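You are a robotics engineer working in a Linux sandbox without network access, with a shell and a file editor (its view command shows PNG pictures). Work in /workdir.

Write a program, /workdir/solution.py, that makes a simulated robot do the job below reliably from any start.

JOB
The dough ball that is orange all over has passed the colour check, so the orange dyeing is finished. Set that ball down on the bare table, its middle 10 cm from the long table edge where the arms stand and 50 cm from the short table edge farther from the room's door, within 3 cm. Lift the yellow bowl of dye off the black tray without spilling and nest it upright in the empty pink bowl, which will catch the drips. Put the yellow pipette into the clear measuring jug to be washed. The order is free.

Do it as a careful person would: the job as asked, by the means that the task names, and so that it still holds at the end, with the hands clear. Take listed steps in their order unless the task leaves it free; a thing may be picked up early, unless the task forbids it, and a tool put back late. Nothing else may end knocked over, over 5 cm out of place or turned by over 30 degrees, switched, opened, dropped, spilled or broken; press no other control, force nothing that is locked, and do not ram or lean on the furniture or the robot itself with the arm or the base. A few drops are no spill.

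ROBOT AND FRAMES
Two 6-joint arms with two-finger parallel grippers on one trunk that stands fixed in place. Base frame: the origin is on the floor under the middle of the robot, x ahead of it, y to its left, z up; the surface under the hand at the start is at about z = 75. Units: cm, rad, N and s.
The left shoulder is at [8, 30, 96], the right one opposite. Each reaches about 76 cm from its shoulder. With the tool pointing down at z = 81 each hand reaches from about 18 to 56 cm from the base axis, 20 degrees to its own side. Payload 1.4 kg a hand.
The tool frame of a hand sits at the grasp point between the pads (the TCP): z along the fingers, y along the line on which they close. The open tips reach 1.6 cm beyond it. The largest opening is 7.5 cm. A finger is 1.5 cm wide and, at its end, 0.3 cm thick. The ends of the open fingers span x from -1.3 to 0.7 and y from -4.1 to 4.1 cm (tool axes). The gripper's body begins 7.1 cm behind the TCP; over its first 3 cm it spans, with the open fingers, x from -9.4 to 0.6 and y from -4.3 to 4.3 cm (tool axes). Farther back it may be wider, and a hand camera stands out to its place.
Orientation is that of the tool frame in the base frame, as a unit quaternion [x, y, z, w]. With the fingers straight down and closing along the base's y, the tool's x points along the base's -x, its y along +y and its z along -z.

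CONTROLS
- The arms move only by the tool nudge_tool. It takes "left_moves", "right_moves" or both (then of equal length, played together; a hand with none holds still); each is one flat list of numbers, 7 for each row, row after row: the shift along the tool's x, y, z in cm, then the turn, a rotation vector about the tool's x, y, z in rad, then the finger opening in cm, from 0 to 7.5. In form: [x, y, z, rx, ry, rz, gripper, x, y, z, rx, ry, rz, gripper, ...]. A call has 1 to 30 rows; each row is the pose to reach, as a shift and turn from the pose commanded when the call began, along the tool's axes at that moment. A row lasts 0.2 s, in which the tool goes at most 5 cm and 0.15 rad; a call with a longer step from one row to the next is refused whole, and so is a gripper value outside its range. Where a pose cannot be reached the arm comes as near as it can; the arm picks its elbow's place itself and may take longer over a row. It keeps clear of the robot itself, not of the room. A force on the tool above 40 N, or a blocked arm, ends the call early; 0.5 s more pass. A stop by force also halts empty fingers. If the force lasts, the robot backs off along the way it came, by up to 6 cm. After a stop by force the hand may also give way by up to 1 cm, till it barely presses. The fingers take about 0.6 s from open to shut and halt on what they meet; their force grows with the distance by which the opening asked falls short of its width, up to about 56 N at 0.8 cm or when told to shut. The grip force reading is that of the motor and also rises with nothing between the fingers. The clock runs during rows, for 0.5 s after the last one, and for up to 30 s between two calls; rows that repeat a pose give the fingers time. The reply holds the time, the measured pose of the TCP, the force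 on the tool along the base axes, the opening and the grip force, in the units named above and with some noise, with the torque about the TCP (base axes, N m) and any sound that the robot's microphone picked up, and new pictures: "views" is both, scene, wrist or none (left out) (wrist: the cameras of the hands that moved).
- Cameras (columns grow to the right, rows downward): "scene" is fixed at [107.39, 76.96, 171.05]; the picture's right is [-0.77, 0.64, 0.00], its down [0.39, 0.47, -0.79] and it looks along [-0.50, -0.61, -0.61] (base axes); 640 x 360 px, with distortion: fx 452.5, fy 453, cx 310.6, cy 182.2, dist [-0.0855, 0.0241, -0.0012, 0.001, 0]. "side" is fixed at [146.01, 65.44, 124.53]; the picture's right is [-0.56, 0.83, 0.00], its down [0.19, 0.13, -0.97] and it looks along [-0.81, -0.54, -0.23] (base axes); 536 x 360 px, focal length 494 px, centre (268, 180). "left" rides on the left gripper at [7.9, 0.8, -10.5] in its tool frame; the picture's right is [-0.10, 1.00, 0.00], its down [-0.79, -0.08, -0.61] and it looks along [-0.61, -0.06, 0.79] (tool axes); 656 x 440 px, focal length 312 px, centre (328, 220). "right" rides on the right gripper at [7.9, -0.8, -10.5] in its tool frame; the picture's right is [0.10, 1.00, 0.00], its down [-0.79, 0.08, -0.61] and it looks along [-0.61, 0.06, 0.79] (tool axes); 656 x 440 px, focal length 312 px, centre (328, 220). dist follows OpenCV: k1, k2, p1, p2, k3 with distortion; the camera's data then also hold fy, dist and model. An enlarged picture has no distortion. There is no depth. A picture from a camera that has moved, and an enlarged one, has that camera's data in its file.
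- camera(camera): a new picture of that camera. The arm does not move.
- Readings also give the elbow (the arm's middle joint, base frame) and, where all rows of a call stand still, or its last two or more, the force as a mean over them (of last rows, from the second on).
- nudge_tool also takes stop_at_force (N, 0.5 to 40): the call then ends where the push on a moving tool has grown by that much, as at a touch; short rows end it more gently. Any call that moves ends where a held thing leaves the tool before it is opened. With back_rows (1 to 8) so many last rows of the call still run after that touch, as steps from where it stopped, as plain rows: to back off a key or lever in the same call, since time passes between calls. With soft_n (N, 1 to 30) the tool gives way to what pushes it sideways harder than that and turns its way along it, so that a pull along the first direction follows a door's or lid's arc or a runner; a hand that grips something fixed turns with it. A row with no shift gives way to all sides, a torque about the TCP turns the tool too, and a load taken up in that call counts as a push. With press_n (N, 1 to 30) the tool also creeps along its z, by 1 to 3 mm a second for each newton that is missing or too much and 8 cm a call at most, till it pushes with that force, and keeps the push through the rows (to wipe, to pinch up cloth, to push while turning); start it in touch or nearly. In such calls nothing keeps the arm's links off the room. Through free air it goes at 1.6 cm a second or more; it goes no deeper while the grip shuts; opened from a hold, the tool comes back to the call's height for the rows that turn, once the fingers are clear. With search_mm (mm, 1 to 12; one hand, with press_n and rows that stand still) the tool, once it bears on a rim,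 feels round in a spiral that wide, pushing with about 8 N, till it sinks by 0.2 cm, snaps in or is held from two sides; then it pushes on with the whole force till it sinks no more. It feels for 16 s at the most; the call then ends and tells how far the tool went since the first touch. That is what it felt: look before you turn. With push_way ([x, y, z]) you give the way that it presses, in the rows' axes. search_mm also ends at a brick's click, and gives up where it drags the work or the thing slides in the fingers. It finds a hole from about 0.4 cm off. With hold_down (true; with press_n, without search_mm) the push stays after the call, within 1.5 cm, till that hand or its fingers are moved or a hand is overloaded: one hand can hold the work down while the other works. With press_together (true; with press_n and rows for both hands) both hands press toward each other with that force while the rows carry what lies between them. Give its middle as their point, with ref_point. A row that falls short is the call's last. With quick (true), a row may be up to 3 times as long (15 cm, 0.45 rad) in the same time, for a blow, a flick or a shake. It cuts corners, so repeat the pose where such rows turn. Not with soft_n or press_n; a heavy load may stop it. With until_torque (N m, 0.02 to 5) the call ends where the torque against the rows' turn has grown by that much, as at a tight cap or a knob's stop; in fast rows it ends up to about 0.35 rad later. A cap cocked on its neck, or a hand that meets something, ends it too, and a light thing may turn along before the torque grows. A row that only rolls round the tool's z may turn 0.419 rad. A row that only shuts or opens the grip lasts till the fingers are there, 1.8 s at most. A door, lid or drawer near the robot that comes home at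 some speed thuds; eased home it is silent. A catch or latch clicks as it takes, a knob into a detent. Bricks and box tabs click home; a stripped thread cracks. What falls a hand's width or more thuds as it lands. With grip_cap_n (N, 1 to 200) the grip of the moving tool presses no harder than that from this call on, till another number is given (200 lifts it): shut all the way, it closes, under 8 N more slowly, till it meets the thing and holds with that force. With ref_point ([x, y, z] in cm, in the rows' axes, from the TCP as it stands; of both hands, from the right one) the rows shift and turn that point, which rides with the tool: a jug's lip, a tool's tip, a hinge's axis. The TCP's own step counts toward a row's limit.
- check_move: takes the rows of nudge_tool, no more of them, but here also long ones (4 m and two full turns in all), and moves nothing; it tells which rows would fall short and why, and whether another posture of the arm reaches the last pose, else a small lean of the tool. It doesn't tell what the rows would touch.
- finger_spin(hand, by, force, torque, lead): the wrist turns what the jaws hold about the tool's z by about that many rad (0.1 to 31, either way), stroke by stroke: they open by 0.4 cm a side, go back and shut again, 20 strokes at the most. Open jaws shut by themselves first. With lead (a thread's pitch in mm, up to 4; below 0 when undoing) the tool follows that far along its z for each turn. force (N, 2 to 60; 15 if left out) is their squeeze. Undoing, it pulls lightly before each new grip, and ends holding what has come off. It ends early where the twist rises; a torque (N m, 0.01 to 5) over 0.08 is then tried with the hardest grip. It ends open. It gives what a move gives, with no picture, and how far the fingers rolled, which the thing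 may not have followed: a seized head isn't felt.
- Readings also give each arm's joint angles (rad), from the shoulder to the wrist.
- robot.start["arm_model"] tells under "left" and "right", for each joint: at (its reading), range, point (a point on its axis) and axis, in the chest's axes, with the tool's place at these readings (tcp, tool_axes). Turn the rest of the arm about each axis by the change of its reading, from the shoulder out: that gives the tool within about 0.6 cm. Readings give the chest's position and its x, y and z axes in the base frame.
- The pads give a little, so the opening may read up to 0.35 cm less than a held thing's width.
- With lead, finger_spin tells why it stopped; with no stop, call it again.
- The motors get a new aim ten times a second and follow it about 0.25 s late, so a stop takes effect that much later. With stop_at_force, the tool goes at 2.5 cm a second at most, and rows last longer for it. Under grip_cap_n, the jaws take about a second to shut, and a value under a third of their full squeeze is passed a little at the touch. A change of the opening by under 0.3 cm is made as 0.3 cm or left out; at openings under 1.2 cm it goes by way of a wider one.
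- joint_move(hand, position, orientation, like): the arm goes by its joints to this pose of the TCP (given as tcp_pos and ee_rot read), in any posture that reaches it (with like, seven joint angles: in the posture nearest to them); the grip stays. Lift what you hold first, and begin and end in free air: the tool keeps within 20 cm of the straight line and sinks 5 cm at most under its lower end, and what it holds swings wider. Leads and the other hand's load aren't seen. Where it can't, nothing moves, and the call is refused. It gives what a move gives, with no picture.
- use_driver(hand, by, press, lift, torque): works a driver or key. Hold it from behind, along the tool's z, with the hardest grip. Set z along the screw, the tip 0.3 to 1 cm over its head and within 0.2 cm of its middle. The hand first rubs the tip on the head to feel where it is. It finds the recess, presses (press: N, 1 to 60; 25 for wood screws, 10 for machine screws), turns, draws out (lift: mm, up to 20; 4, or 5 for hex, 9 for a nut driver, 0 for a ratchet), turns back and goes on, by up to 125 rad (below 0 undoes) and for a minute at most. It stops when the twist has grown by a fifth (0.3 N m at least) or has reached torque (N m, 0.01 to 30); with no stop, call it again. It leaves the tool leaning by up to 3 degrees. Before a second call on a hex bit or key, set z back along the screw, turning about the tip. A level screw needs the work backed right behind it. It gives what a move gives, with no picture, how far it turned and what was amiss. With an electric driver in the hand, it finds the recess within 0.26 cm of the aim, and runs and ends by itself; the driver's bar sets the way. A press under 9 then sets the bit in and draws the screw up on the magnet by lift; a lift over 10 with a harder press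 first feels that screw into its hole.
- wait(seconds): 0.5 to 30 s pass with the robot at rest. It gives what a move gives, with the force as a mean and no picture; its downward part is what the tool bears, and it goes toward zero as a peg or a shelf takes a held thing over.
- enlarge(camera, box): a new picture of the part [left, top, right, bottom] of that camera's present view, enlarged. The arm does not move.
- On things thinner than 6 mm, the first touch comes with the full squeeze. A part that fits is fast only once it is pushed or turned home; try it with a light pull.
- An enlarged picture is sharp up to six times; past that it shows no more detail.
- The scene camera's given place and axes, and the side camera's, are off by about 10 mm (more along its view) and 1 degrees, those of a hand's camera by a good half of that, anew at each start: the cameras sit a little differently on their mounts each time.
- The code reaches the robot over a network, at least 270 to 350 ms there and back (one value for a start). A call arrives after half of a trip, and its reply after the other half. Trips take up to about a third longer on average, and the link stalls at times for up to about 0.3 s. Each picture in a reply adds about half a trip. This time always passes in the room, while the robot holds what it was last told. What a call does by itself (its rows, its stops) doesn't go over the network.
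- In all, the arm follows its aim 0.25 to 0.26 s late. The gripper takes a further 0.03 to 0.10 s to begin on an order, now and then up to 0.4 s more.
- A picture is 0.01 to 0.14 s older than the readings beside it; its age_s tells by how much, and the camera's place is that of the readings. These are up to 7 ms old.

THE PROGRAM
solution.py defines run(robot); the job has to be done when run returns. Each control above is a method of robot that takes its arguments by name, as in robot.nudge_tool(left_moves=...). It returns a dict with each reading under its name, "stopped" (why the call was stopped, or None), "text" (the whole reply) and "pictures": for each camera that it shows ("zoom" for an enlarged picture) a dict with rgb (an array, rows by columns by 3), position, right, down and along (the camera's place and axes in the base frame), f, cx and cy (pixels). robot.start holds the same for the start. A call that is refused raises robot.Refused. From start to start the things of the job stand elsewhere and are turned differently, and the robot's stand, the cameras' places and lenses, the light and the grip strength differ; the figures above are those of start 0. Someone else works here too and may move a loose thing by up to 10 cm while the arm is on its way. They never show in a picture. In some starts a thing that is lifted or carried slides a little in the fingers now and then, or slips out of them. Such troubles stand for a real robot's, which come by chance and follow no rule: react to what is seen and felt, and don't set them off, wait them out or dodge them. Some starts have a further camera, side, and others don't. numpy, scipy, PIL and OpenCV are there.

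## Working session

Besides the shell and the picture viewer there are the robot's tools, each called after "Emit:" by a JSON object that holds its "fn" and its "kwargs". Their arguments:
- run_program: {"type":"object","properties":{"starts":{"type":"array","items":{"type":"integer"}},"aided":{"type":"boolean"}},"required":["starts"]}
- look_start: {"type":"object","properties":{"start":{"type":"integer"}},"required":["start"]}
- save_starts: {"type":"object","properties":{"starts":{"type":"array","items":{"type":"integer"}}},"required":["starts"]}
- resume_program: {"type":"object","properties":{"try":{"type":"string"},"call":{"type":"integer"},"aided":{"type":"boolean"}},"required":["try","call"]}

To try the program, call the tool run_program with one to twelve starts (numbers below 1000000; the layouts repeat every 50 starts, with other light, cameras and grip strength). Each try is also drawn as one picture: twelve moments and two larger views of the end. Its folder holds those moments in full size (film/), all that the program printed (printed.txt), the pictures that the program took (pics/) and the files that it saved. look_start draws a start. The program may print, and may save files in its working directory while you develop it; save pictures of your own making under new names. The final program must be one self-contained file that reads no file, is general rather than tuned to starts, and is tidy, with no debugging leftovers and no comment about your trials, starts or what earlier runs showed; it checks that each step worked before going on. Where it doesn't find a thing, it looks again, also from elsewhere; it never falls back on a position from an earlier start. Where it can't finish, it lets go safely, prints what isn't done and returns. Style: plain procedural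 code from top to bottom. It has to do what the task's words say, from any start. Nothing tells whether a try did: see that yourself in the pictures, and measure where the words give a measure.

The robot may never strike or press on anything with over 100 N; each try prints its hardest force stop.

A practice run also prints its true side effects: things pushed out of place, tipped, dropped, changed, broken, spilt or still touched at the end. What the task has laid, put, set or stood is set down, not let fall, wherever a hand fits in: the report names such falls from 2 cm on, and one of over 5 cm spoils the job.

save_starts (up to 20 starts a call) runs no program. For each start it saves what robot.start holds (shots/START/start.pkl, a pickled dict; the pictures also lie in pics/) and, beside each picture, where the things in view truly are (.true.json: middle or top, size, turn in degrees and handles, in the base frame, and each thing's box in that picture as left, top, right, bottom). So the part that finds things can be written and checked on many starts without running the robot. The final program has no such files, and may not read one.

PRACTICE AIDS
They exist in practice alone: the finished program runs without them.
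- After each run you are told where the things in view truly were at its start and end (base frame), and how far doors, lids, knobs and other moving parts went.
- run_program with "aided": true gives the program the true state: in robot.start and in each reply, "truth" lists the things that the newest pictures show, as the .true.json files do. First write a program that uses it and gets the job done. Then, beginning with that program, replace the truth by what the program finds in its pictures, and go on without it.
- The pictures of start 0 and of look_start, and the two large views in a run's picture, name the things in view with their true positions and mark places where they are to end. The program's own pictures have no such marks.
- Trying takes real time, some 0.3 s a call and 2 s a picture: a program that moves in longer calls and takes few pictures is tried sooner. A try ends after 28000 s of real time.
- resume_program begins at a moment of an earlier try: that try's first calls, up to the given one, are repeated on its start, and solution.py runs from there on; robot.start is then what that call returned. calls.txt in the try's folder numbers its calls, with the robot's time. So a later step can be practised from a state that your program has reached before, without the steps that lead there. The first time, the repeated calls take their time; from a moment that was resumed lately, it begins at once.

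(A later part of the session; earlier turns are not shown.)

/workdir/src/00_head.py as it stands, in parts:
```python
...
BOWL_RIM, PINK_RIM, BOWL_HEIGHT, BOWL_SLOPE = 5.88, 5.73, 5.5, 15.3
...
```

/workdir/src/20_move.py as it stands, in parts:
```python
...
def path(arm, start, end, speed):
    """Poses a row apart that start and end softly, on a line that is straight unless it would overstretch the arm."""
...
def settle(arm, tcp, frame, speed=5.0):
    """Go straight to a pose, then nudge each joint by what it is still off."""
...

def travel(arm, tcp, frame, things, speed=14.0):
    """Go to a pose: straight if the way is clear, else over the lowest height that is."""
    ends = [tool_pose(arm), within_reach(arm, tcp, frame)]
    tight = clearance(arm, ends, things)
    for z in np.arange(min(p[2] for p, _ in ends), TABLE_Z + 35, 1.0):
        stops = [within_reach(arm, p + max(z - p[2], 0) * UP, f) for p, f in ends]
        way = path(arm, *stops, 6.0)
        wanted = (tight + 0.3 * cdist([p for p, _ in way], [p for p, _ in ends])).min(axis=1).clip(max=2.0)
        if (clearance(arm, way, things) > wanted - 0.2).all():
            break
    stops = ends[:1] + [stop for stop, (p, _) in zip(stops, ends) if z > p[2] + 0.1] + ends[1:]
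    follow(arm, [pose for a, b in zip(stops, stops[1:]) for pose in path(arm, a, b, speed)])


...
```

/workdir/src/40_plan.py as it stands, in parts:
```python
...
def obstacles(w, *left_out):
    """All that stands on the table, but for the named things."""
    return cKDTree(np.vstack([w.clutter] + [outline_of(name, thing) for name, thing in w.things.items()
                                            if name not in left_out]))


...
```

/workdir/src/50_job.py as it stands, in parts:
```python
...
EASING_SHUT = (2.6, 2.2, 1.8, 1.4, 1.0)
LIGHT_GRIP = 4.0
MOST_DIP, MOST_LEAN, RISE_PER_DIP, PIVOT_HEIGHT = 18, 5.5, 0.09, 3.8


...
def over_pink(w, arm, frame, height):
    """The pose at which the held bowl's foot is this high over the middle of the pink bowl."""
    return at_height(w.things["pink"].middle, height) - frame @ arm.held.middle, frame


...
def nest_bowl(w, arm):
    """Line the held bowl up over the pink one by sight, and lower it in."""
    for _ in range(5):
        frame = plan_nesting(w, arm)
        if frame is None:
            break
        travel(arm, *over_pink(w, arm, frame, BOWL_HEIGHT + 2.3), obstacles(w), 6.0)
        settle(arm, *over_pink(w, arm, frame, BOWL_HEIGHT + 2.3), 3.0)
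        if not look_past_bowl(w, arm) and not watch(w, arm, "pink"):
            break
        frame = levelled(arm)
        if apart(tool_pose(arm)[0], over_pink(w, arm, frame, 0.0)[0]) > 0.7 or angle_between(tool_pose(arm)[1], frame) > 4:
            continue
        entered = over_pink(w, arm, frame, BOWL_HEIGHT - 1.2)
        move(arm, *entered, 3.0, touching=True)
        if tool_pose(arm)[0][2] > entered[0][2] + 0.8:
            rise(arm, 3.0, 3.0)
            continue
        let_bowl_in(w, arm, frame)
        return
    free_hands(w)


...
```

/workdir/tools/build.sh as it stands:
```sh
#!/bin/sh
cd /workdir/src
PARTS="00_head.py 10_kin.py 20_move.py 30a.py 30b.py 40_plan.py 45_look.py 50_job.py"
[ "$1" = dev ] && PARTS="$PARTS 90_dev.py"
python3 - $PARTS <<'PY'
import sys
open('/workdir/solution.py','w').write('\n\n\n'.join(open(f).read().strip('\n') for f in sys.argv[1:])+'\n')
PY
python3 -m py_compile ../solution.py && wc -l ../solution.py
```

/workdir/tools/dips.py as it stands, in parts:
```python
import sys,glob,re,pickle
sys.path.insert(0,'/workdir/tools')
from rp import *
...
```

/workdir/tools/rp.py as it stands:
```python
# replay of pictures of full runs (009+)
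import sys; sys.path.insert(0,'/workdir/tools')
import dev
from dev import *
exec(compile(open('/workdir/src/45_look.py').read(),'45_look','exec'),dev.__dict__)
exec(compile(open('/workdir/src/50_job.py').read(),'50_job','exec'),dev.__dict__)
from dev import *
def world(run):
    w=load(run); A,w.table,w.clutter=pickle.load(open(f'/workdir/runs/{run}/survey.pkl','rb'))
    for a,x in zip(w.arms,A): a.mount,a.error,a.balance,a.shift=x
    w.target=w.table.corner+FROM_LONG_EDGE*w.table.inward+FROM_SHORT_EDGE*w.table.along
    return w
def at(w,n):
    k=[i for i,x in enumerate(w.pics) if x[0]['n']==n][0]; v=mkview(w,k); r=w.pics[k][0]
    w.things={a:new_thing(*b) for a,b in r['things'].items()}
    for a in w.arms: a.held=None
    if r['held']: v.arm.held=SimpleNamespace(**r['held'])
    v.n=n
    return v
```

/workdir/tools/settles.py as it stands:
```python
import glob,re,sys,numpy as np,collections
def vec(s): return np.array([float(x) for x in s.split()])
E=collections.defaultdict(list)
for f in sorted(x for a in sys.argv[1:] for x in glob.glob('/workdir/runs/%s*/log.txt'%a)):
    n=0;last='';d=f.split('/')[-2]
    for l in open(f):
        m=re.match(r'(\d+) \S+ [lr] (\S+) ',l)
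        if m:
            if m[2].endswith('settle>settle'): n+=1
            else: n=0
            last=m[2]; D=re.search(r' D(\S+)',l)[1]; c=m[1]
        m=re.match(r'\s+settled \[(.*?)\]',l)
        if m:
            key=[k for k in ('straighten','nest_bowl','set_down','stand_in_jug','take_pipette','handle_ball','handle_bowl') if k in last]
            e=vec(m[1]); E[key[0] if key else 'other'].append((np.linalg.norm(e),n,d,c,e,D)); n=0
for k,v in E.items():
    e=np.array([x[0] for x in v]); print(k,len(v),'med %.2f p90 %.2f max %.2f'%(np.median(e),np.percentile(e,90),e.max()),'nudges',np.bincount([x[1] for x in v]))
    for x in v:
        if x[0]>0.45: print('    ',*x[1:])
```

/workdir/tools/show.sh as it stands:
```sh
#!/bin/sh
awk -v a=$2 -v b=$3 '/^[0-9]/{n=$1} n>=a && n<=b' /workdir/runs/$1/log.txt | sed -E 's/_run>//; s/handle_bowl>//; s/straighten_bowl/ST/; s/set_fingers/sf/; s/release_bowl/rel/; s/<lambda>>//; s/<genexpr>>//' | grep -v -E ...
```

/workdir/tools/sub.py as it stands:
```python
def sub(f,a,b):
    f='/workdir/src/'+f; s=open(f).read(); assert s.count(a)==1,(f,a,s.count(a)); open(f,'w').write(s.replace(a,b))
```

```bash
cd /workdir && mkdir -p old/v048 && cp src/* old/v048/ && python3 tools/summ.py 048 | cut -c1-260; python3 tools/settles.py 048; python3 tools/inlog.py straighten_bowl 048 | cut -c1-170; python3 tools/dips.py 048
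```

```text
048_start156 target[0.1 0. ] wash:- rela:l5.27 wash:r ball:l-0.5 ball:r1.67 bowl:l1.08 | err jug0.8 yel0.3 pin0.5 bal0.4 pip0.7 | settle 0.27 tilt 14.0 pink moved [-0.4  0.2] yz 79.3
048_start157 target[0.2 0.4] wash:- rela:r4.93 wash:r ball:l-0.77 ball:r1.67 bowl:l1.27 | err jug0.4 yel0.4 pin0.3 bal0.4 pip0.7 | settle 0.24 tilt 6.0 pink moved [0. 0.] yz 79.5
048_start201 target[0.2 0. ] wash:- rela:r5.31 wash:r ball:l0.54 bowl:l1.6 | err jug0.8 yel0.4 pin0.3 bal0.4 pip0.5 | settle 0.29 tilt 14.0 pink moved [-0.3 -0.1] yz 79.6
048_start202 target[0.4 0.1] wash:- rela:l5.47 wash:r ball:l0.67 bowl:l1.97 | err jug0.9 yel0.4 pin0.2 bal0.5 pip0.9 | settle 0.29 tilt 13.0 pink moved [0. 0.] yz 79.4
048_start203 target[0.2 0.1] wash:r ball:l0.23 bowl:l1.6 | err jug0.7 yel0.4 pin0.2 bal0.4 pip0.6 | settle 0.20 tilt 19.0 pink moved [-0.6  0.2] yz 79.3
048_start204 target[0.4 0. ] wash:r ball:l0.21 bowl:l1.61 | err jug0.8 yel0.3 pin0.2 bal0.4 pip0.2 | settle 0.24 tilt 13.0 pink moved [-0.5 -0.2] yz 79.3
048_start206 target[0.4 0.3] wash:- rela:l5.27 wash:r ball:l-0.56 ball:r1.59 bowl:l1.12 | err jug0.9 yel0.3 pin0.2 bal0.5 pip0.5 | settle 0.30 tilt 13.0 pink moved [ 0.  -0.3] yz 79.3
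048_start208 target[0.2 0.4] wash:- rela:r5.43 wash:r ball:l0.03 bowl:l1.6 | err jug0.6 yel0.4 pin0.3 bal0.6 pip0.6 | settle 0.25 tilt 15.0 pink moved [-0.3 -0.4] yz 79.3
048_start212 target[0.2 0.1] wash:- rela:l5.45 wash:r ball:l0.59 bowl:l1.6 | err jug0.2 yel0.3 pin0.3 bal0.4 pip0.5 | settle 0.28 tilt 13.0 pink moved [-0.1 -0.3] yz 79.5
048_start218 target[0.3 0.4] wash:- rela:r4.19 wash:r ball:l-0.88 ball:r1.58 bowl:l0.86 | err jug0.5 yel0.6 pin0.4 bal0.5 pip0.6 | settle 0.27 tilt 15.0 pink moved [-0.4 -0.2] yz 79.3
048_start222 target[ 0.1 -0.1] wash:r ball:l-0.64 ball:r1.67 bowl:l1.27 | err jug0.7 yel0.2 pin0.3 bal0.4 pip0.2 | settle 0.23 tilt 13.0 pink moved [0. 0.] yz 79.6
048_start229 target[0.2 0. ] wash:r ball:l0.63 bowl:l1.97 | err jug0.4 yel0.4 pin0.3 bal0.4 pip0.5 | settle 0.23 tilt 13.0 pink moved [-0.4 -0.3] yz 79.3
take_pipette 20 med 0.17 p90 0.22 max 0.25 nudges [17  2  1]
set_down 25 med 0.17 p90 0.27 max 0.30 nudges [19  3  1  2]
stand_in_jug 12 med 0.19 p90 0.24 max 0.29 nudges [4 3 3 2]
handle_ball 17 med 0.17 p90 0.22 max 0.23 nudges [12  2  2  1]
handle_bowl 12 med 0.17 p90 0.23 max 0.24 nudges [10  2]
nest_bowl 15 med 0.18 p90 0.26 max 0.29 nudges [ 0 11  3  1]
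straighten 7 med 0.15 p90 0.22 max 0.27 nudges [7]
048_156 #147 Y80.5 t14 |f0.46/8 |mv Y80.0 t7 P(0.4) Y79.6 t3 |open Y79.3 t0 |back
048_201 #133 Y80.6 t14 |f0.93/0 |f0.39/8 |mv Y79.9 t4 Y79.6 t0 |open |back
048_203 #112 Y80.8 t19 |f0.94/0 |f0.51/7 |mv Y80.3 t12 P(0.4) Y79.6 t2 P(0.3) |open Y79.3 t0 |back
048_212 #131 Y80.5 t13 |f0.48/5 |mv Y79.8 t4 Y79.5 t2 |open |back
048_218 #151 Y80.6 t15 |f0.9/0 |f0.43/8 Y80.4 t13 P(0.4) |mv Y79.7 t4 Y79.3 t0 |open |back
048_222 #126 Y80.6 t13 |f0.91/0 |f0.38/7 |mv Y79.9 t5 Y79.6 t2 |open |back
048_229 #112 Y80.4 t13 Y79.3 t0 |f0.0/11 |open |back
048_start156 depth 3.4 dip 13 clear 0.5 sagz 1.3 actual 0.4
048_start157 depth 2.0 dip 5 clear 0.5 sagz 1.5 actual 0.5 open:t0
048_start201 depth 3.5 dip 13 clear 0.4 sagz 1.2 actual 0.4 mv:P0.3
048_start202 depth 3.5 dip 13 clear 0.3 sagz 0.8 actual 0.3 open:t0
048_start203 depth 4.2 dip 18 clear -0.1 sagz 1.1 actual -0.4 mv:P0.5
048_start204 depth 3.3 dip 12 clear 0.4 sagz 1.2 actual 0.0 mv:P0.5 open:t0
048_start206 depth 3.4 dip 13 clear 0.5 sagz 1.4 actual 0.3 open:t0 open:P0.3
048_start208 depth 3.6 dip 14 clear 0.4 sagz 1.2 actual 0.1 mv:P0.5 open:t0 open:P0.3
048_start212 depth 3.5 dip 13 clear 0.3 sagz 1.1 actual 0.3 mv:P0.3 ease:t13
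048_start218 depth 3.6 dip 14 clear 0.4 sagz 1.3 actual 0.1
048_start222 depth 3.5 dip 13 clear 0.3 sagz 1.5 actual 0.2
048_start229 depth 3.4 dip 13 clear 0.4 sagz 1.0 actual 0.2 mv:P0.5
```

```bash
cd /workdir && W=190 tools/show.sh 048_start203 76 108; W=190 tools/show.sh 048_start157 118 146 | grep -v miss
```

```text
76 248.9 r ball_done>look_for>face>travel 12 [ 37.  -24.6  95.7] D37.3 t13 r0 F [-2 -2 -1] gap 7.5 0.0  
77 None camera right ball_done>look_for>see
   SEEN ball middle=[ 50.14 -22.08  77.56] cover=1.0 fill=0.92 score=0.92
   BALL_DONE True
   BOWL_DONE False
78 253.0 r look_for>make_way>park>travel 12 [ 30.4 -39.1  99. ] D36.4 t10 r-0 F [ 0  1 -2] gap 7.5 0.0  
79 255.5 l look_for>face>travel 8 [32.4 33.2 96.3] D34.1 t13 r-1 F [2 1 2] gap 7.5 0.0  
         miss [0.2 0.1 0.3] 0.7 sag [-0.1 -0.1 -0. ]
80 None camera left look_for>see
   SEEN pink middle=[45.97 34.8  74.93] cover=1.0 fill=0.98 score=0.98
81 261.0 l look_for>face>travel 18 [50.7 13.8 96.4] D50.9 t13 r-2 F [-7  3 -2] gap 7.5 0.0  
         miss [-0.3 -0.2  0.1] 0.4 sag [ 0.1 -0.  -0.1]
82 None camera left look_for>see
   SEEN yellow middle=[65.94  8.89 75.32] cover=0.94 fill=0.96 score=0.9
   PLAN_BOWL arm=left tcp=[63.55 13.45 78.87] score=1.6 place=[45.97 34.8  76.48] turn=0.0
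83 267.4 l close_in>travel 22 [61.  13.5 87.3] D47.1 t34 r-45 F [ 1 -1  2] gap 7.5 0.0  
84 None camera left close_in>see
   SEEN yellow middle=[66.31  8.88 75.37] cover=0.94 fill=0.93 score=0.88
85 271.2 l close_in>travel 8 [62.7 13.2 84.2] D47.5 t34 r-44 F [-13   4   0] gap 3.6 0.1  
         miss [ 0.3 -0.2  0. ] 0.8 sag [-0.1  0.1 -0.1]
86 None camera left close_in>see
   SEEN yellow middle=[66.21  8.67 75.34] cover=0.94 fill=0.92 score=0.87
87 276.5 l settle>settle>move 17 [63.9 13.4 79.1] D48.1 t34 r-44 F [-4  1  1] gap 3.0 0.0  
88 278.2 l settle>settle 4 [63.9 13.3 78.7] D48.0 t34 r-44 F [0 0 3] gap 3.0 0.0  
         settled [ 0.05  0.04 -0.05] 0.2 at [63.87 13.27 78.83]
      TRUE yellow [65.7  9.1 78. ] 87.0 
94 287.6 l grip>shut_on>sf 8 [63.7 13.3 78.2] D48.0 t33 r-44 F [-4  0  1] gap 0.48 50.0  
95 290.7 l lift_bowl>move 11 [63.  13.6 80.1] D48.3 t32 r-44 F [-1  0 -6] gap 0.48 50.5  
      TRUE yellow [64.9  9.4 79.7] 86.0 2
         miss [-0.6  0.3 -1. ] 1.8 sag [ 0.9 -0.4  1.6]
   PLAN_NESTING frame
96 297.8 l nest_bowl>travel 30 [52.7 27.3 86.1] D37.7 t31 r-32 F [ 6 -2 -2] gap 0.48 50.2  
      TRUE yellow [54.5 23.1 86. ] 86.0 2
97 303.1 l nest_bowl>travel 22 [43.8 39.2 87.1] D30.6 t34 r-14 F [ 4  1 -2] gap 0.48 49.7  
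      TRUE yellow [45.8 34.8 87.3] 86.0 2
         miss [ 0.2 -0.3  0.8] 1.0 sag [ 0.8 -0.2  1.1]
98 304.9 l nest_bowl>settle>settle 5 [43.5 39.6 86.4] D30.4 t33 r-14 F [ 0 -1  0] gap 0.48 49.9  
      TRUE yellow [45.5 35.1 86.6] 86.0 1
         settled [-0.04  0.07  0.15] 0.3 at [43.6  39.43 86.53]
99 None camera left nest_bowl>look_past_bowl
   SEEN pink middle=[46.26 34.74 74.85] cover=0.56 fill=1.0 score=0.55
   HELD [ 1.94 -4.02  3.66] foot [45.85 35.01 83.57] tilt [-2.16  0.92]
100 309.5 l nest_bowl>move 14 [43.8 38.9 82.6] D29.8 t31 r-14 F [0 0 1] gap 0.48 50.2  
      TRUE yellow [45.8 34.7 82.7] 86.0 1
         miss [-0.3 -0.1  0.3] 0.9 sag [ 0.8 -0.2  1.1]
101 316.4 l nest_bowl>let_bowl_in>move 30 [43.9 38.8 83. ] D31.5 t28 r-14 F [-4  0 -1] gap 0.48 49.8  
      TRUE yellow [45.8 34.7 81.6] 85.0 16
102 319.3 l nest_bowl>let_bowl_in>move 10 [44.  38.8 83.1] D31.6 t29 r-13 F [-4  0 -1] gap 0.48 50.0  
         miss [-0.1 -0.2  0.4] 0.8 sag [ 0.8 -0.2  1.1]
103 322.3 l nest_bowl>let_bowl_in>move 11 [43.8 38.8 82.3] D31.4 t29 r-13 F [-4  0  1] gap 0.48 50.2  
      TRUE yellow [45.6 34.7 80.8] 85.0 19
      TRUE pink [45.8 34.4 77.7] 86.0 
         miss [ 0.1 -0.3  0.7] 1.2 sag [ 0.8 -0.2  1.1]
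104 323.9 l nest_bowl>let_bowl_in>sf 4 [43.8 38.8 82.3] D31.4 t29 r-13 F [-3  0  1] gap 0.52 6.7  
105 326.8 l nest_bowl>let_bowl_in>back_off>sf 5 [43.7 38.8 82.3] D31.4 t29 r-13 F [1 0 0] gap 3.02 0.1  
106 329.8 l nest_bowl>let_bowl_in>back_off>move 11 [43.1 38.3 85.1] D31.8 t29 r-14 F [ 0  1 -2] gap 3.02 0.0  
107 332.6 l nest_bowl>let_bowl_in>back_off>rise>move 10 [43.2 38.2 90. ] D34.1 t29 r-14 F [ 0  1 -2] gap 3.02 0.0  
108 336.3 l bowl_done>bowl_in_pink>face>travel 14 [32.4 33.3 96. ] D34.0 t12 r-1 F [ 1  1 -1] gap 7.47 0.1  
118 None camera right ball_done>look_for>see
   SEEN ball middle=[ 55.22 -21.45  77.56] cover=1.0 fill=0.9 score=0.9
   BALL_DONE True
   BOWL_DONE False
119 370.6 r look_for>make_way>park>travel 14 [ 30.3 -39.7  99.4] D35.6 t15 r1 F [ 3 -2  1] gap 7.49 0.0  
120 373.1 l look_for>face>travel 8 [37.4 34.1 96.1] D37.5 t13 r-3 F [-4  1 -2] gap 7.49 0.0  
121 None camera left look_for>see
   SEEN pink middle=[50.93 36.   74.91] cover=1.0 fill=0.98 score=0.98
122 378.1 l look_for>face>travel 16 [51.6 15.1 97.6] D50.4 t17 r-4 F [-8  2 -3] gap 7.49 0.1  
123 None camera left look_for>see
   SEEN yellow middle=[70.75  8.86 75.28] cover=1.0 fill=0.95 score=0.95
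   PLAN_BOWL arm=left tcp=[68.32 13.37 78.8 ] score=1.27 place=[50.93 36.   76.46] turn=0.0
124 385.1 l close_in>travel 25 [65.1 13.5 87.4] D46.4 t45 r-49 F [-1  0  1] gap 7.49 0.0  
125 None camera left close_in>see
   SEEN yellow middle=[71.04  8.62 75.21] cover=0.72 fill=0.87 score=0.63
126 388.4 l close_in>travel 8 [66.9 13.  84.5] D47.4 t45 r-49 F [-14   4   0] gap 4.41 0.0  
127 None camera left close_in>see
   SEEN yellow middle=[70.92  8.7  75.16] cover=0.67 fill=0.85 score=0.56
128 393.9 l settle>settle>move 18 [68.8 13.5 79.1] D48.6 t45 r-48 F [-7  2  1] gap 2.89 0.0  
         settled [ 0.14 -0.07  0.1 ] 0.4 at [68.63 13.13 78.77]
134 403.1 l grip>shut_on>sf 8 [68.9 13.6 79. ] D48.6 t45 r-48 F [0 0 2] gap 0.55 58.6  
      TRUE yellow [70.8  9.  78.3] 88.0 4
135 406.1 l lift_bowl>move 11 [68.3 13.8 80.9] D48.7 t44 r-48 F [ 4  0 -4] gap 0.43 59.5  
   PLAN_NESTING frame
136 413.2 l nest_bowl>travel 30 [57.1 28.7 86. ] D37.3 t42 r-35 F [ 6  0 -2] gap 0.43 59.4  
      TRUE yellow [59.7 24.  83.3] 94.0 1
137 418.4 l nest_bowl>travel 22 [48.4 40.4 87.1] D30.7 t43 r-21 F [ 4  2 -2] gap 0.43 58.7  
      TRUE yellow [51.1 35.6 84.6] 94.0 1
138 420.3 l nest_bowl>settle>settle 5 [48.4 40.9 86.8] D30.5 t43 r-20 F [-1  0 -1] gap 0.43 58.9  
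      TRUE yellow [51.3 36.  84.2] 94.0 2
         settled [-0.04  0.04  0.12] 0.2 at [48.48 40.51 86.49]
139 None camera left nest_bowl>look_past_bowl
   SEEN pink middle=[51.2  35.86 74.82] cover=0.33 fill=0.97 score=0.32
   HELD [ 3.75 -3.97  5.35] foot [51.48 35.86 81.21] tilt [-1.06 -1.  ]
140 423.7 l nest_bowl>move 8 [48.1 40.8 84.8] D30.1 t42 r-20 F [-1 -1  0] gap 0.43 58.5  
      TRUE yellow [50.8 36.  82.3] 94.0 1
141 427.4 l nest_bowl>let_bowl_in>move 14 [48.3 40.5 83.3] D30.1 t41 r-19 F [-2  0 -1] gap 0.39 58.8  
      TRUE yellow [51.2 36.1 80.2] 94.0 6
142 430.6 l nest_bowl>let_bowl_in>move 12 [48.3 40.8 83. ] D30.0 t41 r-19 F [-2  0  3] gap 0.39 59.4  
143 432.8 l nest_bowl>let_bowl_in>sf 4 [48.3 40.8 82.9] D30.0 t41 r-19 F [-4  0  2] gap 0.43 6.4  
144 434.9 l nest_bowl>let_bowl_in>back_off>sf 5 [48.4 40.8 83. ] D30.0 t41 r-19 F [-2 -1  2] gap 3.04 0.0  
      TRUE yellow [51.3 36.  79.5] 93.0 
145 438.0 l nest_bowl>let_bowl_in>back_off>move 11 [47.3 40.5 85.5] D29.9 t41 r-19 F [ 2  0 -2] gap 3.04 0.0  
146 440.9 l nest_bowl>let_bowl_in>back_off>rise>move 10 [47.4 40.6 90.6] D32.0 t41 r-19 F [ 0  0 -3] gap 3.04 0.2  
```

```bash
cd /workdir && for r in 043_start127 045_start131 043_start123 046_start164; do echo $r; awk '/grip>shut_on>set_fingers 8/ && /handle_bowl/{on=1} on{print} /HELD/{if(on) exit}' runs/$r/log.txt | grep -v -E "miss|PLAN|SEEN|settled" | sed -E 's/_run>//; s/handle_bowl>//' | cut -c1-130; done
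```

```text
043_start127
132 397.4 l grip>shut_on>set_fingers 8 [58.3  7.6 79.5] D46.5 t28 r-61 F [-4  2  1] gap 0.35 58.5  
      TRUE yellow [61.3  4.2 78.2] 94.0 2
133 400.4 l lift_bowl>move 11 [57.8  8.  82. ] D46.7 t27 r-61 F [ 0  1 -4] gap 0.35 59.0  
      TRUE yellow [60.7  4.5 80.4] 94.0 2
134 407.7 l nest_bowl>travel 30 [45.8 24.6 86.5] D33.2 t26 r-45 F [ 7 -1 -2] gap 0.28 58.8  
      TRUE yellow [48.9 20.4 83.7] 94.0 4
135 412.9 l nest_bowl>travel 22 [37.2 36.5 87.6] D26.9 t27 r-25 F [ 4  0 -2] gap 0.28 59.2  
      TRUE yellow [40.4 31.8 85. ] 94.0 3
136 414.8 l nest_bowl>settle>settle 5 [36.8 36.6 86.5] D26.5 t26 r-24 F [-1 -2 -2] gap 0.28 58.8  
      TRUE yellow [40.1 31.9 84. ] 94.0 3
137 None camera left nest_bowl>look_past_bowl
   HELD [ 2.18 -4.06  6.14] foot [40.04 31.61 81.  ] tilt [1.83 2.1 ]
045_start131
135 414.9 l grip>shut_on>set_fingers 8 [62.2 17.4 79.3] D47.9 t26 r-57 F [ 3 -1  1] gap 0.43 52.4  
136 418.0 l lift_bowl>move 11 [61.7 17.6 81.7] D48.3 t25 r-57 F [ 2 -1 -4] gap 0.43 52.0  
      TRUE yellow [65.5 14.3 80.2] 91.0 1
INJECT pink [9.21 3.64 0.  ]
137 425.1 l nest_bowl>travel 30 [55.2 36.9 86. ] D43.0 t24 r-36 F [ 6  1 -1] gap 0.42 52.5  
      TRUE yellow [59.1 33.3 84.3] 91.0 4
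138 430.2 l nest_bowl>travel 21 [51.2 49.6 87. ] D43.1 t26 r-21 F [-2 -2 -2] gap 0.42 52.0  
      TRUE yellow [55.2 45.8 85.5] 91.0 2
139 431.8 l nest_bowl>settle>settle 4 [51.1 49.9 86.6] D43.1 t26 r-20 F [-1 -2 -1] gap 0.42 52.0  
      TRUE yellow [55.1 46.1 85.1] 91.0 2
140 None camera left nest_bowl>look_past_bowl
   SEE pink False
   HELD [ 1.64 -4.1   5.23] foot [55.21 45.79 82.22] tilt [0.76 2.11]
043_start123
113 336.2 l grip>shut_on>set_fingers 8 [63.9 13.6 79.3] D48.0 t34 r-44 F [ 2 -1  0] gap 0.46 59.6  
114 339.4 l lift_bowl>move 11 [63.3 13.8 81.3] D48.3 t32 r-44 F [ 0 -1 -5] gap 0.43 59.9  
      TRUE yellow [65.6  9.4 79.9] 93.0 1
115 346.5 l nest_bowl>travel 30 [51.8 28.5 86.6] D36.8 t31 r-31 F [ 6 -1 -2] gap 0.43 60.1  
      TRUE yellow [54.1 24.  85.2] 94.0 1
116 351.5 l nest_bowl>travel 21 [43.4 39.5 87.4] D30.4 t34 r-14 F [ 3  0 -2] gap 0.43 59.9  
      TRUE yellow [46.  34.7 86. ] 95.0 3
117 353.4 l nest_bowl>settle>settle 5 [43.2 39.6 86.7] D30.2 t34 r-14 F [-1 -2  0] gap 0.43 59.8  
      TRUE yellow [45.8 34.9 85.4] 95.0 2
118 None camera left nest_bowl>look_past_bowl
   HELD [ 2.07 -4.05  5.06] foot [46.14 34.9  82.28] tilt [-3.14  0.25]
046_start164
108 333.3 l grip>shut_on>set_fingers 8 [57.4 12.3 79. ] D47.5 t19 r-53 F [-1  1  1] gap 0.49 55.3  
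109 336.4 l lift_bowl>move 11 [57.3 12.4 81.9] D48.1 t18 r-53 F [ 0  0 -4] gap 0.46 55.7  
      TRUE yellow [61.   9.  80.4] 91.0 3
110 343.4 l nest_bowl>travel 30 [45.5 29.6 86. ] D36.7 t18 r-33 F [ 6  1 -3] gap 0.46 55.5  
      TRUE yellow [49.1 25.7 84.6] 90.0 5
111 349.1 l nest_bowl>travel 24 [36.3 42.6 87.2] D32.9 t19 r-9 F [ 1 -1 -3] gap 0.42 54.8  
      TRUE yellow [39.8 38.3 86. ] 90.0 9
112 351.0 l nest_bowl>settle>settle 5 [36.2 43.1 86.6] D32.8 t19 r-9 F [-2 -4  0] gap 0.42 54.7  
      TRUE yellow [39.7 38.8 85.4] 90.0 8
113 None camera left nest_bowl>look_past_bowl
   HELD [ 1.17 -4.1   5.32] foot [39.6  38.59 82.37] tilt [4.86 5.38]
```

```bash
cd /workdir && grep -l "left the tool" runs/*/log.txt | while read f; do echo $f $(grep -m1 "left the tool" $f | awk '{print $4}'); done; python3 - <<'EOF'
import sys; sys.path.insert(0,'/workdir/tools')
from sub import sub
sub('20_move.py','def travel(arm, tcp, frame, things, speed=14.0):\n    """Go to a pose: straight if the way is clear, else over the lowest height that is."""','def travel(arm, tcp, frame, things, speed=14.0, margin=2.0):\n    """Go to a pose: straight if the way is clear by this margin, else over the lowest height that is."""')
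sub('20_move.py','.clip(max=2.0)','.clip(max=margin)')
sub('50_job.py','''        travel(arm, *over_pink(w, arm, frame, BOWL_HEIGHT + 2.3), obstacles(w), 6.0)
        settle(arm, *over_pink(w, arm, frame, BOWL_HEIGHT + 2.3), 3.0)
''','''        above = over_pink(w, arm, frame, BOWL_HEIGHT + BOWL_MARGIN)
        travel(arm, *above, obstacles(w), 6.0, BOWL_MARGIN)
        settle(arm, *above, 3.0)
''')
sub('50_job.py','LIGHT_GRIP = 4.0\n','LIGHT_GRIP = 4.0\nBOWL_MARGIN = 3.0\n')
EOF
tools/build.sh dev
```

```text
runs/008_start11/log.txt do_ball>move_ball>travel
runs/009_start11/log.txt handle_bowl>nest_bowl>travel
runs/010_start11/log.txt 89.2]
runs/015_start27/log.txt handle_ball>set_down>travel
runs/015_start28/log.txt handle_bowl>nest_bowl>travel
runs/016_start32/log.txt handle_bowl>lift_bowl>move
runs/028_start38/log.txt handle_ball>set_down>travel
runs/036_start79/log.txt _run><lambda>>unnest>lift_bowl>move
runs/038_start79/log.txt _run><lambda>>unnest>lift_bowl>move
runs/041_start102/log.txt _run><lambda>>unnest>lift_bowl>move
runs/041_start104/log.txt _run>handle_ball>set_down>travel
runs/041_start118/log.txt _run><lambda>>unnest>lift_bowl>move
runs/041_start133/log.txt _run>handle_bowl>nest_bowl>travel
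runs/041_start135/log.txt _run>handle_bowl>straighten_bowl>move
runs/042_start105/log.txt _run><genexpr>><lambda>>unnest>rise>move
1648 ../solution.py
```

Emit:
{"fn": "run_program", "kwargs": {"starts": [11,27,38,104,32,28,133,127], "aided": true}}

```text
start 11: the program ran to its end; ended at 430 s after 150 calls; force stops 0; side effects: none; picture: runs/049_start11/film.png
truly, at the start (base frame, cm): all-orange dough ball middle [58.0, 15.0, 77.7], turned 90.0 degrees; craft table middle [97.0, 15.0, 37.5], turned 90.0 degrees; plastic bowl middle [61.0, 4.0, 78.0], turned 90.0 degrees; plastic bowl middle [39.8, 23.8, 77.7], turned 169.0 degrees; yellow pipette middle [38.9, -7.9, 75.5], turned 100.0 degrees; measuring jug middle [60.5, -25.0, 82.2], turned 0.0 degrees; scrap of dried leaf middle [45.8, 13.2, 75.2], turned 90.0 degrees; dark dried chickpea middle [54.4, -9.1, 75.4], turned 90.0 degrees; dark dried chickpea middle [46.3, 4.8, 75.3], turned 90.0 degrees; dark dried chickpea middle [45.1, 2.9, 75.4], turned 90.0 degrees; orange-dotted dough ball middle [65.5, 17.0, 77.4], turned 90.0 degrees; lid middle [42.5, 62.0, 86.1], turned 98.0 degrees; steel mixing bowl middle [52.0, -59.0, 80.2], turned 90.0 degrees; dye bottle middle [42.5, 62.0, 80.8], turned 98.0 degrees; split dough ball middle [72.1, 23.1, 77.4], turned 90.0 degrees; kitchen scale middle [72.0, -39.5, 75.9], turned 94.0 degrees
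truly, at the end (base frame, cm): all-orange dough ball middle [45.8, -27.1, 77.4], turned 61.0 degrees; craft table middle [97.0, 15.0, 37.5], turned 90.0 degrees; plastic bowl middle [39.0, 24.0, 79.3], turned 90.0 degrees; plastic bowl middle [39.0, 24.0, 77.7], turned 170.0 degrees; yellow pipette middle [60.5, -24.9, 81.9], turned -178.0 degrees; measuring jug middle [60.5, -25.0, 82.2], turned 0.0 degrees; lid middle [42.5, 62.0, 86.1], turned 98.0 degrees; dye bottle middle [42.5, 62.0, 80.8], turned 98.0 degrees; lid middle [43.7, 68.8, 86.1], turned 80.0 degrees; steel mixing bowl middle [52.0, -59.0, 80.2], turned 90.0 degrees; dye bottle middle [43.7, 68.8, 80.8], turned 80.0 degrees; scrap of dried leaf middle [45.8, 13.2, 75.2], turned 90.0 degrees; lid middle [42.5, 75.6, 86.1], turned 93.0 degrees; dye bottle middle [42.5, 75.6, 80.8], turned 93.0 degrees; plastic bowl middle [58.5, 65.0, 77.7], turned 90.0 degrees; dark dried chickpea middle [54.4, -9.1, 75.4], turned 90.0 degrees
truly, parts that move: yellow pipette bulb slides from 0 (shut) to 6 (open) mm: -0 at the start, -0 to -0 on the way, -0 at the end; red-stained pipette bulb slides from 0 (shut) to 6 (open) mm: -0 at the start, -0 to -0 on the way, -0 at the end; kitchen scale tare button slides from 0 (shut) to 2 (open) mm: -0 at the start, -0 to -0 on the way, -0 at the end
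All three steps are done.

start 27: the program ran to its end; ended at 456 s after 156 calls; force stops 0; side effects: none; picture: runs/049_start27/film.png
truly, at the start (base frame, cm): all-orange dough ball middle [58.0, 15.0, 77.7], turned 90.0 degrees; craft table middle [97.0, 15.0, 37.5], turned 90.0 degrees; plastic bowl middle [61.0, 4.0, 78.0], turned 90.0 degrees; plastic bowl middle [40.1, 32.2, 77.7], turned -80.0 degrees; yellow pipette middle [45.3, -14.9, 75.5], turned 102.0 degrees; measuring jug middle [60.5, -25.0, 82.2], turned 0.0 degrees; scrap of dried leaf middle [45.8, 13.2, 75.2], turned 90.0 degrees; yellow pipette bulb middle [43.8, -9.7, 75.7], slid to -0.0 (shut 0.0, open 0.6); dark dried chickpea middle [54.4, -9.1, 75.4], turned 90.0 degrees; dark dried chickpea middle [46.3, 4.8, 75.3], turned 90.0 degrees; dark dried chickpea middle [45.1, 2.9, 75.4], turned 90.0 degrees; orange-dotted dough ball middle [65.5, 17.0, 77.4], turned 90.0 degrees; lid middle [42.5, 62.0, 86.1], turned 98.0 degrees; steel mixing bowl middle [52.0, -59.0, 80.2], turned 90.0 degrees; dye bottle middle [42.5, 62.0, 80.8], turned 98.0 degrees; split dough ball middle [72.1, 23.1, 77.4], turned 90.0 degrees
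truly, at the end (base frame, cm): all-orange dough ball middle [45.2, -27.2, 77.4], turned 60.0 degrees; craft table middle [97.0, 15.0, 37.5], turned 90.0 degrees; plastic bowl middle [40.1, 32.1, 79.3], turned 104.0 degrees; plastic bowl middle [40.1, 32.1, 77.7], turned -76.0 degrees; yellow pipette middle [60.9, -24.7, 82.1], turned -178.0 degrees; measuring jug middle [60.5, -25.0, 82.2], turned 0.0 degrees; lid middle [42.5, 62.0, 86.1], turned 98.0 degrees; dye bottle middle [42.5, 62.0, 80.8], turned 98.0 degrees; steel mixing bowl middle [52.0, -59.0, 80.2], turned 90.0 degrees; lid middle [43.7, 68.8, 86.1], turned 80.0 degrees; dye bottle middle [43.7, 68.8, 80.8], turned 80.0 degrees; scrap of dried leaf middle [45.8, 13.2, 75.2], turned 90.0 degrees; dye bottle middle [42.5, 75.6, 80.8], turned 93.0 degrees; plastic bowl middle [58.5, 65.0, 77.7], turned 90.0 degrees; dark dried chickpea middle [46.3, 4.8, 75.3], turned 90.0 degrees; dark dried chickpea middle [54.4, -9.1, 75.4], turned 90.0 degrees
truly, parts that move: yellow pipette bulb slides from 0 (shut) to 6 (open) mm: -0 at the start, -0 to -0 on the way, -0 at the end; red-stained pipette bulb slides from 0 (shut) to 6 (open) mm: -0 at the start, -0 to -0 on the way, -0 at the end; kitchen scale tare button slides from 0 (shut) to 2 (open) mm: -0 at the start, -0 to -0 on the way, -0 at the end
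All three steps are done.

start 38: the program ran to its end; ended at 504 s after 172 calls; force stops 0; side effects: none; picture: runs/049_start38/film.png
truly, at the start (base frame, cm): all-orange dough ball middle [63.0, 20.0, 77.7], turned 90.0 degrees; craft table middle [102.0, 20.0, 37.5], turned 90.0 degrees; plastic bowl middle [66.0, 9.0, 78.0], turned 90.0 degrees; plastic bowl middle [45.7, 30.6, 77.7], turned -79.0 degrees; yellow pipette middle [45.8, -9.6, 75.5], turned -12.0 degrees; measuring jug middle [65.5, -20.0, 82.2], turned 0.0 degrees; scrap of dried leaf middle [50.8, 18.2, 75.2], turned 90.0 degrees; yellow pipette bulb middle [51.2, -10.4, 75.7], slid to -0.0 (shut 0.0, open 0.6); dark dried chickpea middle [51.3, 9.8, 75.3], turned 90.0 degrees; dark dried chickpea middle [50.1, 7.9, 75.4], turned 90.0 degrees; steel mixing bowl middle [57.0, -54.0, 80.2], turned 90.0 degrees; orange-dotted dough ball middle [70.5, 22.0, 77.4], turned 90.0 degrees; dark dried chickpea middle [59.4, -4.1, 75.4], turned 90.0 degrees; lid middle [47.5, 67.0, 86.1], turned 98.0 degrees; orange-flecked dough ball middle [72.5, 13.2, 77.4], turned 90.0 degrees; dye bottle middle [47.5, 67.0, 80.8], turned 98.0 degrees
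truly, at the end (base frame, cm): all-orange dough ball middle [50.5, -21.9, 77.4], turned 62.0 degrees; craft table middle [102.0, 20.0, 37.5], turned 90.0 degrees; plastic bowl middle [45.7, 30.8, 79.3], turned 95.0 degrees; plastic bowl middle [45.7, 30.8, 77.7], turned -85.0 degrees; yellow pipette middle [66.0, -19.5, 82.1], turned -173.0 degrees; measuring jug middle [65.5, -20.0, 82.2], turned 0.0 degrees; lid middle [47.5, 67.0, 86.1], turned 98.0 degrees; steel mixing bowl middle [57.0, -54.0, 80.2], turned 90.0 degrees; scrap of dried leaf middle [50.8, 18.2, 75.2], turned 90.0 degrees; dye bottle middle [47.5, 67.0, 80.8], turned 98.0 degrees; lid middle [48.7, 73.8, 86.1], turned 80.0 degrees; dark dried chickpea middle [50.1, 7.9, 75.4], turned 90.0 degrees; dye bottle middle [48.7, 73.8, 80.8], turned 80.0 degrees
truly, parts that move: yellow pipette bulb slides from 0 (shut) to 6 (open) mm: -0 at the start, -0 to -0 on the way, -0 at the end; kitchen scale tare button slides from 0 (shut) to 2 (open) mm: -0 at the start, -0 to -0 on the way, -0 at the end; red-stained pipette bulb slides from 0 (shut) to 6 (open) mm: -0 at the start, -0 to -0 on the way, -0 at the end
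All three steps are done.

start 104: the program ran to its end; ended at 354 s after 118 calls; force stops 0; side effects: none; picture: runs/049_start104/film.png
truly, at the start (base frame, cm): all-orange dough ball middle [63.0, 20.0, 77.7], turned 90.0 degrees; craft table middle [102.0, 20.0, 37.5], turned 90.0 degrees; plastic bowl middle [66.0, 9.0, 78.0], turned 90.0 degrees; plastic bowl middle [46.2, 32.6, 77.7], turned -168.0 degrees; yellow pipette middle [47.2, -11.1, 75.5], turned -65.0 degrees; measuring jug middle [65.5, -20.0, 82.2], turned 0.0 degrees; scrap of dried leaf middle [50.8, 18.2, 75.2], turned 90.0 degrees; yellow pipette bulb middle [49.8, -15.9, 75.7], slid to -0.0 (shut 0.0, open 0.6); dark dried chickpea middle [51.3, 9.8, 75.3], turned 90.0 degrees; dark dried chickpea middle [50.1, 7.9, 75.4], turned 90.0 degrees; steel mixing bowl middle [57.0, -54.0, 80.2], turned 90.0 degrees; orange-dotted dough ball middle [70.5, 22.0, 77.4], turned 90.0 degrees; dark dried chickpea middle [59.4, -4.1, 75.4], turned 90.0 degrees; orange-flecked dough ball middle [72.5, 13.2, 77.4], turned 90.0 degrees; split dough ball middle [77.1, 28.1, 77.4], turned 90.0 degrees; kitchen scale middle [77.0, -34.5, 75.9], turned 94.0 degrees
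truly, at the end (base frame, cm): all-orange dough ball middle [50.8, -21.8, 77.4], turned 45.0 degrees; craft table middle [102.0, 20.0, 37.5], turned 90.0 degrees; plastic bowl middle [46.1, 32.5, 79.3], turned 93.0 degrees; plastic bowl middle [46.1, 32.5, 77.7], turned -167.0 degrees; yellow pipette middle [66.1, -19.7, 82.2], turned -169.0 degrees; measuring jug middle [65.5, -20.0, 82.2], turned 0.0 degrees; steel mixing bowl middle [57.0, -54.0, 80.2], turned 90.0 degrees; dye bottle middle [47.5, 67.0, 80.8], turned 98.0 degrees; scrap of dried leaf middle [50.8, 18.2, 75.2], turned 90.0 degrees; dark dried chickpea middle [50.1, 7.9, 75.4], turned 90.0 degrees
truly, parts that move: yellow pipette bulb slides from 0 (shut) to 6 (open) mm: -0 at the start, -0 to -0 on the way, -0 at the end; kitchen scale tare button slides from 0 (shut) to 2 (open) mm: -0 at the start, -0 to -0 on the way, -0 at the end
All three steps are done.

start 32: the program ran to its end; ended at 401 s after 139 calls; force stops 0; side effects: none; picture: runs/049_start32/film.png
truly, at the start (base frame, cm): all-orange dough ball middle [58.0, 20.0, 77.7], turned 90.0 degrees; craft table middle [97.0, 20.0, 37.5], turned 90.0 degrees; plastic bowl middle [61.0, 9.0, 78.0], turned 90.0 degrees; plastic bowl middle [39.8, 33.7, 77.7], turned -173.0 degrees; yellow pipette middle [39.9, -9.6, 75.5], turned 92.0 degrees; measuring jug middle [60.5, -20.0, 82.2], turned 0.0 degrees; scrap of dried leaf middle [45.8, 18.2, 75.2], turned 90.0 degrees; dark dried chickpea middle [46.3, 9.8, 75.3], turned 90.0 degrees; dark dried chickpea middle [45.1, 7.9, 75.4], turned 90.0 degrees; steel mixing bowl middle [52.0, -54.0, 80.2], turned 90.0 degrees; yellow pipette bulb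 middle [39.3, -4.2, 75.7], slid to -0.0 (shut 0.0, open 0.6); orange-dotted dough ball middle [65.5, 22.0, 77.4], turned 90.0 degrees; dark dried chickpea middle [54.4, -4.1, 75.4], turned 90.0 degrees; split dough ball middle [72.1, 28.1, 77.4], turned 90.0 degrees; orange-flecked dough ball middle [67.5, 13.2, 77.4], turned 90.0 degrees; kitchen scale middle [72.0, -34.5, 75.9], turned 94.0 degrees
truly, at the end (base frame, cm): all-orange dough ball middle [45.4, -21.7, 77.4], turned 60.0 degrees; craft table middle [97.0, 20.0, 37.5], turned 90.0 degrees; plastic bowl middle [39.5, 34.0, 79.3], turned 86.0 degrees; plastic bowl middle [39.5, 34.0, 77.7], turned -174.0 degrees; yellow pipette middle [60.9, -19.5, 82.1], turned -169.0 degrees; measuring jug middle [60.5, -20.0, 82.2], turned 0.0 degrees; steel mixing bowl middle [52.0, -54.0, 80.2], turned 90.0 degrees; lid middle [42.5, 67.0, 86.1], turned 98.0 degrees; scrap of dried leaf middle [45.8, 18.2, 75.2], turned 90.0 degrees; dye bottle middle [42.5, 67.0, 80.8], turned 98.0 degrees; dark dried chickpea middle [46.3, 9.8, 75.3], turned 90.0 degrees; dark dried chickpea middle [45.1, 7.9, 75.4], turned 90.0 degrees; orange-dotted dough ball middle [65.5, 22.0, 77.4], turned 90.0 degrees
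truly, parts that move: yellow pipette bulb slides from 0 (shut) to 6 (open) mm: -0 at the start, -0 to -0 on the way, -0 at the end; kitchen scale tare button slides from 0 (shut) to 2 (open) mm: -0 at the start, -0 to -0 on the way, -0 at the end
All three steps are done.

start 28: the program ran to its end; ended at 456 s after 153 calls; force stops 0; side effects: none; picture: runs/049_start28/film.png
truly, at the start (base frame, cm): all-orange dough ball middle [63.0, 20.0, 77.7], turned 90.0 degrees; craft table middle [102.0, 20.0, 37.5], turned 90.0 degrees; plastic bowl middle [66.0, 9.0, 78.0], turned 90.0 degrees; plastic bowl middle [45.6, 33.9, 77.7], turned 111.0 degrees; yellow pipette middle [44.8, -5.3, 75.5], turned -87.0 degrees; measuring jug middle [65.5, -20.0, 82.2], turned 0.0 degrees; scrap of dried leaf middle [50.8, 18.2, 75.2], turned 90.0 degrees; yellow pipette bulb middle [45.5, -10.6, 75.7], slid to -0.0 (shut 0.0, open 0.6); dark dried chickpea middle [51.3, 9.8, 75.3], turned 90.0 degrees; dark dried chickpea middle [50.1, 7.9, 75.4], turned 90.0 degrees; steel mixing bowl middle [57.0, -54.0, 80.2], turned 90.0 degrees; orange-dotted dough ball middle [70.5, 22.0, 77.4], turned 90.0 degrees; dark dried chickpea middle [59.4, -4.1, 75.4], turned 90.0 degrees; lid middle [47.5, 67.0, 86.1], turned 98.0 degrees; dye bottle middle [47.5, 67.0, 80.8], turned 98.0 degrees; orange-flecked dough ball middle [72.5, 13.2, 77.4], turned 90.0 degrees
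truly, at the end (base frame, cm): all-orange dough ball middle [50.9, -21.5, 77.4], turned 45.0 degrees; craft table middle [102.0, 20.0, 37.5], turned 90.0 degrees; plastic bowl middle [45.1, 34.0, 79.3], turned 90.0 degrees; plastic bowl middle [45.1, 34.0, 77.7], turned 110.0 degrees; yellow pipette middle [65.6, -19.6, 81.9], turned -168.0 degrees; measuring jug middle [65.5, -20.0, 82.2], turned 0.0 degrees; lid middle [47.5, 67.0, 86.1], turned 98.0 degrees; steel mixing bowl middle [57.0, -54.0, 80.2], turned 90.0 degrees; scrap of dried leaf middle [50.8, 18.2, 75.2], turned 90.0 degrees; dye bottle middle [47.5, 67.0, 80.8], turned 98.0 degrees; lid middle [48.7, 73.8, 86.1], turned 80.0 degrees; dark dried chickpea middle [50.1, 7.9, 75.4], turned 90.0 degrees; dye bottle middle [48.7, 73.8, 80.8], turned 80.0 degrees
truly, parts that move: yellow pipette bulb slides from 0 (shut) to 6 (open) mm: -0 at the start, -0 to -0 on the way, -0 at the end; kitchen scale tare button slides from 0 (shut) to 2 (open) mm: -0 at the start, -0 to -0 on the way, -0 at the end
All three steps are done.

start 133: the program ran to its end; ended at 433 s after 147 calls; force stops 0; side effects: none; picture: runs/049_start133/film.png
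truly, at the start (base frame, cm): all-orange dough ball middle [63.0, 20.0, 77.7], turned 90.0 degrees; craft table middle [102.0, 20.0, 37.5], turned 90.0 degrees; plastic bowl middle [66.0, 9.0, 78.0], turned 90.0 degrees; plastic bowl middle [45.7, 28.2, 77.7], turned -68.0 degrees; yellow pipette middle [46.0, -8.1, 75.5], turned 110.0 degrees; measuring jug middle [65.5, -20.0, 82.2], turned 0.0 degrees; scrap of dried leaf middle [50.8, 18.2, 75.2], turned 90.0 degrees; dark dried chickpea middle [51.3, 9.8, 75.3], turned 90.0 degrees; dark dried chickpea middle [50.1, 7.9, 75.4], turned 90.0 degrees; yellow pipette bulb middle [43.8, -3.1, 75.7], slid to -0.0 (shut 0.0, open 0.6); steel mixing bowl middle [57.0, -54.0, 80.2], turned 90.0 degrees; orange-dotted dough ball middle [70.5, 22.0, 77.4], turned 90.0 degrees; dark dried chickpea middle [59.4, -4.1, 75.4], turned 90.0 degrees; lid middle [47.5, 67.0, 86.1], turned 98.0 degrees; dye bottle middle [47.5, 67.0, 80.8], turned 98.0 degrees; orange-flecked dough ball middle [72.5, 13.2, 77.4], turned 90.0 degrees
truly, at the end (base frame, cm): all-orange dough ball middle [51.4, -22.4, 77.4], turned 61.0 degrees; craft table middle [102.0, 20.0, 37.5], turned 90.0 degrees; plastic bowl middle [46.3, 28.4, 79.3], turned 92.0 degrees; plastic bowl middle [46.3, 28.4, 77.7], turned -68.0 degrees; yellow pipette middle [65.8, -19.6, 82.1], turned -173.0 degrees; measuring jug middle [65.5, -20.0, 82.2], turned 0.0 degrees; lid middle [47.5, 67.0, 86.1], turned 98.0 degrees; steel mixing bowl middle [57.0, -54.0, 80.2], turned 90.0 degrees; scrap of dried leaf middle [50.8, 18.2, 75.2], turned 90.0 degrees; dye bottle middle [47.5, 67.0, 80.8], turned 98.0 degrees; lid middle [48.7, 73.8, 86.1], turned 80.0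 degrees; dark dried chickpea middle [50.1, 7.9, 75.4], turned 90.0 degrees; dye bottle middle [48.7, 73.8, 80.8], turned 80.0 degrees
truly, parts that move: yellow pipette bulb slides from 0 (shut) to 6 (open) mm: -0 at the start, -0 to -0 on the way, -0 at the end; kitchen scale tare button slides from 0 (shut) to 2 (open) mm: -0 at the start, -0 to -0 on the way, -0 at the end
A move was cut short: the fingers are empty
All three steps are done.
The yellow bowl slipped out of the fingers on the way, so dye may be spilled.

start 127: the program ran to its end; ended at 508 s after 169 calls; force stops 0; side effects: none; picture: runs/049_start127/film.png
truly, at the start (base frame, cm): all-orange dough ball middle [58.0, 15.0, 77.7], turned 90.0 degrees; craft table middle [97.0, 15.0, 37.5], turned 90.0 degrees; plastic bowl middle [61.0, 4.0, 78.0], turned 90.0 degrees; plastic bowl middle [40.1, 32.2, 77.7], turned -80.0 degrees; yellow pipette middle [45.3, -14.9, 75.5], turned 102.0 degrees; measuring jug middle [60.5, -25.0, 82.2], turned 0.0 degrees; scrap of dried leaf middle [45.8, 13.2, 75.2], turned 90.0 degrees; yellow pipette bulb middle [43.8, -9.7, 75.7], slid to -0.0 (shut 0.0, open 0.6); dark dried chickpea middle [54.4, -9.1, 75.4], turned 90.0 degrees; dark dried chickpea middle [46.3, 4.8, 75.3], turned 90.0 degrees; dark dried chickpea middle [45.1, 2.9, 75.4], turned 90.0 degrees; orange-dotted dough ball middle [65.5, 17.0, 77.4], turned 90.0 degrees; lid middle [42.5, 62.0, 86.1], turned 98.0 degrees; steel mixing bowl middle [52.0, -59.0, 80.2], turned 90.0 degrees; dye bottle middle [42.5, 62.0, 80.8], turned 98.0 degrees; split dough ball middle [72.1, 23.1, 77.4], turned 90.0 degrees
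truly, at the end (base frame, cm): all-orange dough ball middle [46.1, -27.1, 77.4], turned 59.0 degrees; craft table middle [97.0, 15.0, 37.5], turned 90.0 degrees; plastic bowl middle [39.7, 32.4, 79.5], turned 94.0 degrees; plastic bowl middle [39.7, 32.4, 77.7], turned -81.0 degrees; yellow pipette middle [60.4, -24.9, 81.8], turned -178.0 degrees; measuring jug middle [60.5, -25.0, 82.2], turned 0.0 degrees; lid middle [42.5, 62.0, 86.1], turned 98.0 degrees; dye bottle middle [42.5, 62.0, 80.8], turned 98.0 degrees; steel mixing bowl middle [52.0, -59.0, 80.2], turned 90.0 degrees; lid middle [43.7, 68.8, 86.1], turned 80.0 degrees; dye bottle middle [43.7, 68.8, 80.8], turned 80.0 degrees; scrap of dried leaf middle [45.8, 13.2, 75.2], turned 90.0 degrees; lid middle [42.5, 75.6, 86.1], turned 93.0 degrees; dye bottle middle [42.5, 75.6, 80.8], turned 93.0 degrees; plastic bowl middle [58.5, 65.0, 77.7], turned 90.0 degrees; dark dried chickpea middle [46.3, 4.8, 75.3], turned 90.0 degrees
truly, parts that move: yellow pipette bulb slides from 0 (shut) to 6 (open) mm: -0 at the start, -0 to -0 on the way, -0 at the end; red-stained pipette bulb slides from 0 (shut) to 6 (open) mm: -0 at the start, -0 to -0 on the way, -0 at the end; kitchen scale tare button slides from 0 (shut) to 2 (open) mm: -0 at the start, -0 to -0 on the way, -0 at the end
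All three steps are done.
```

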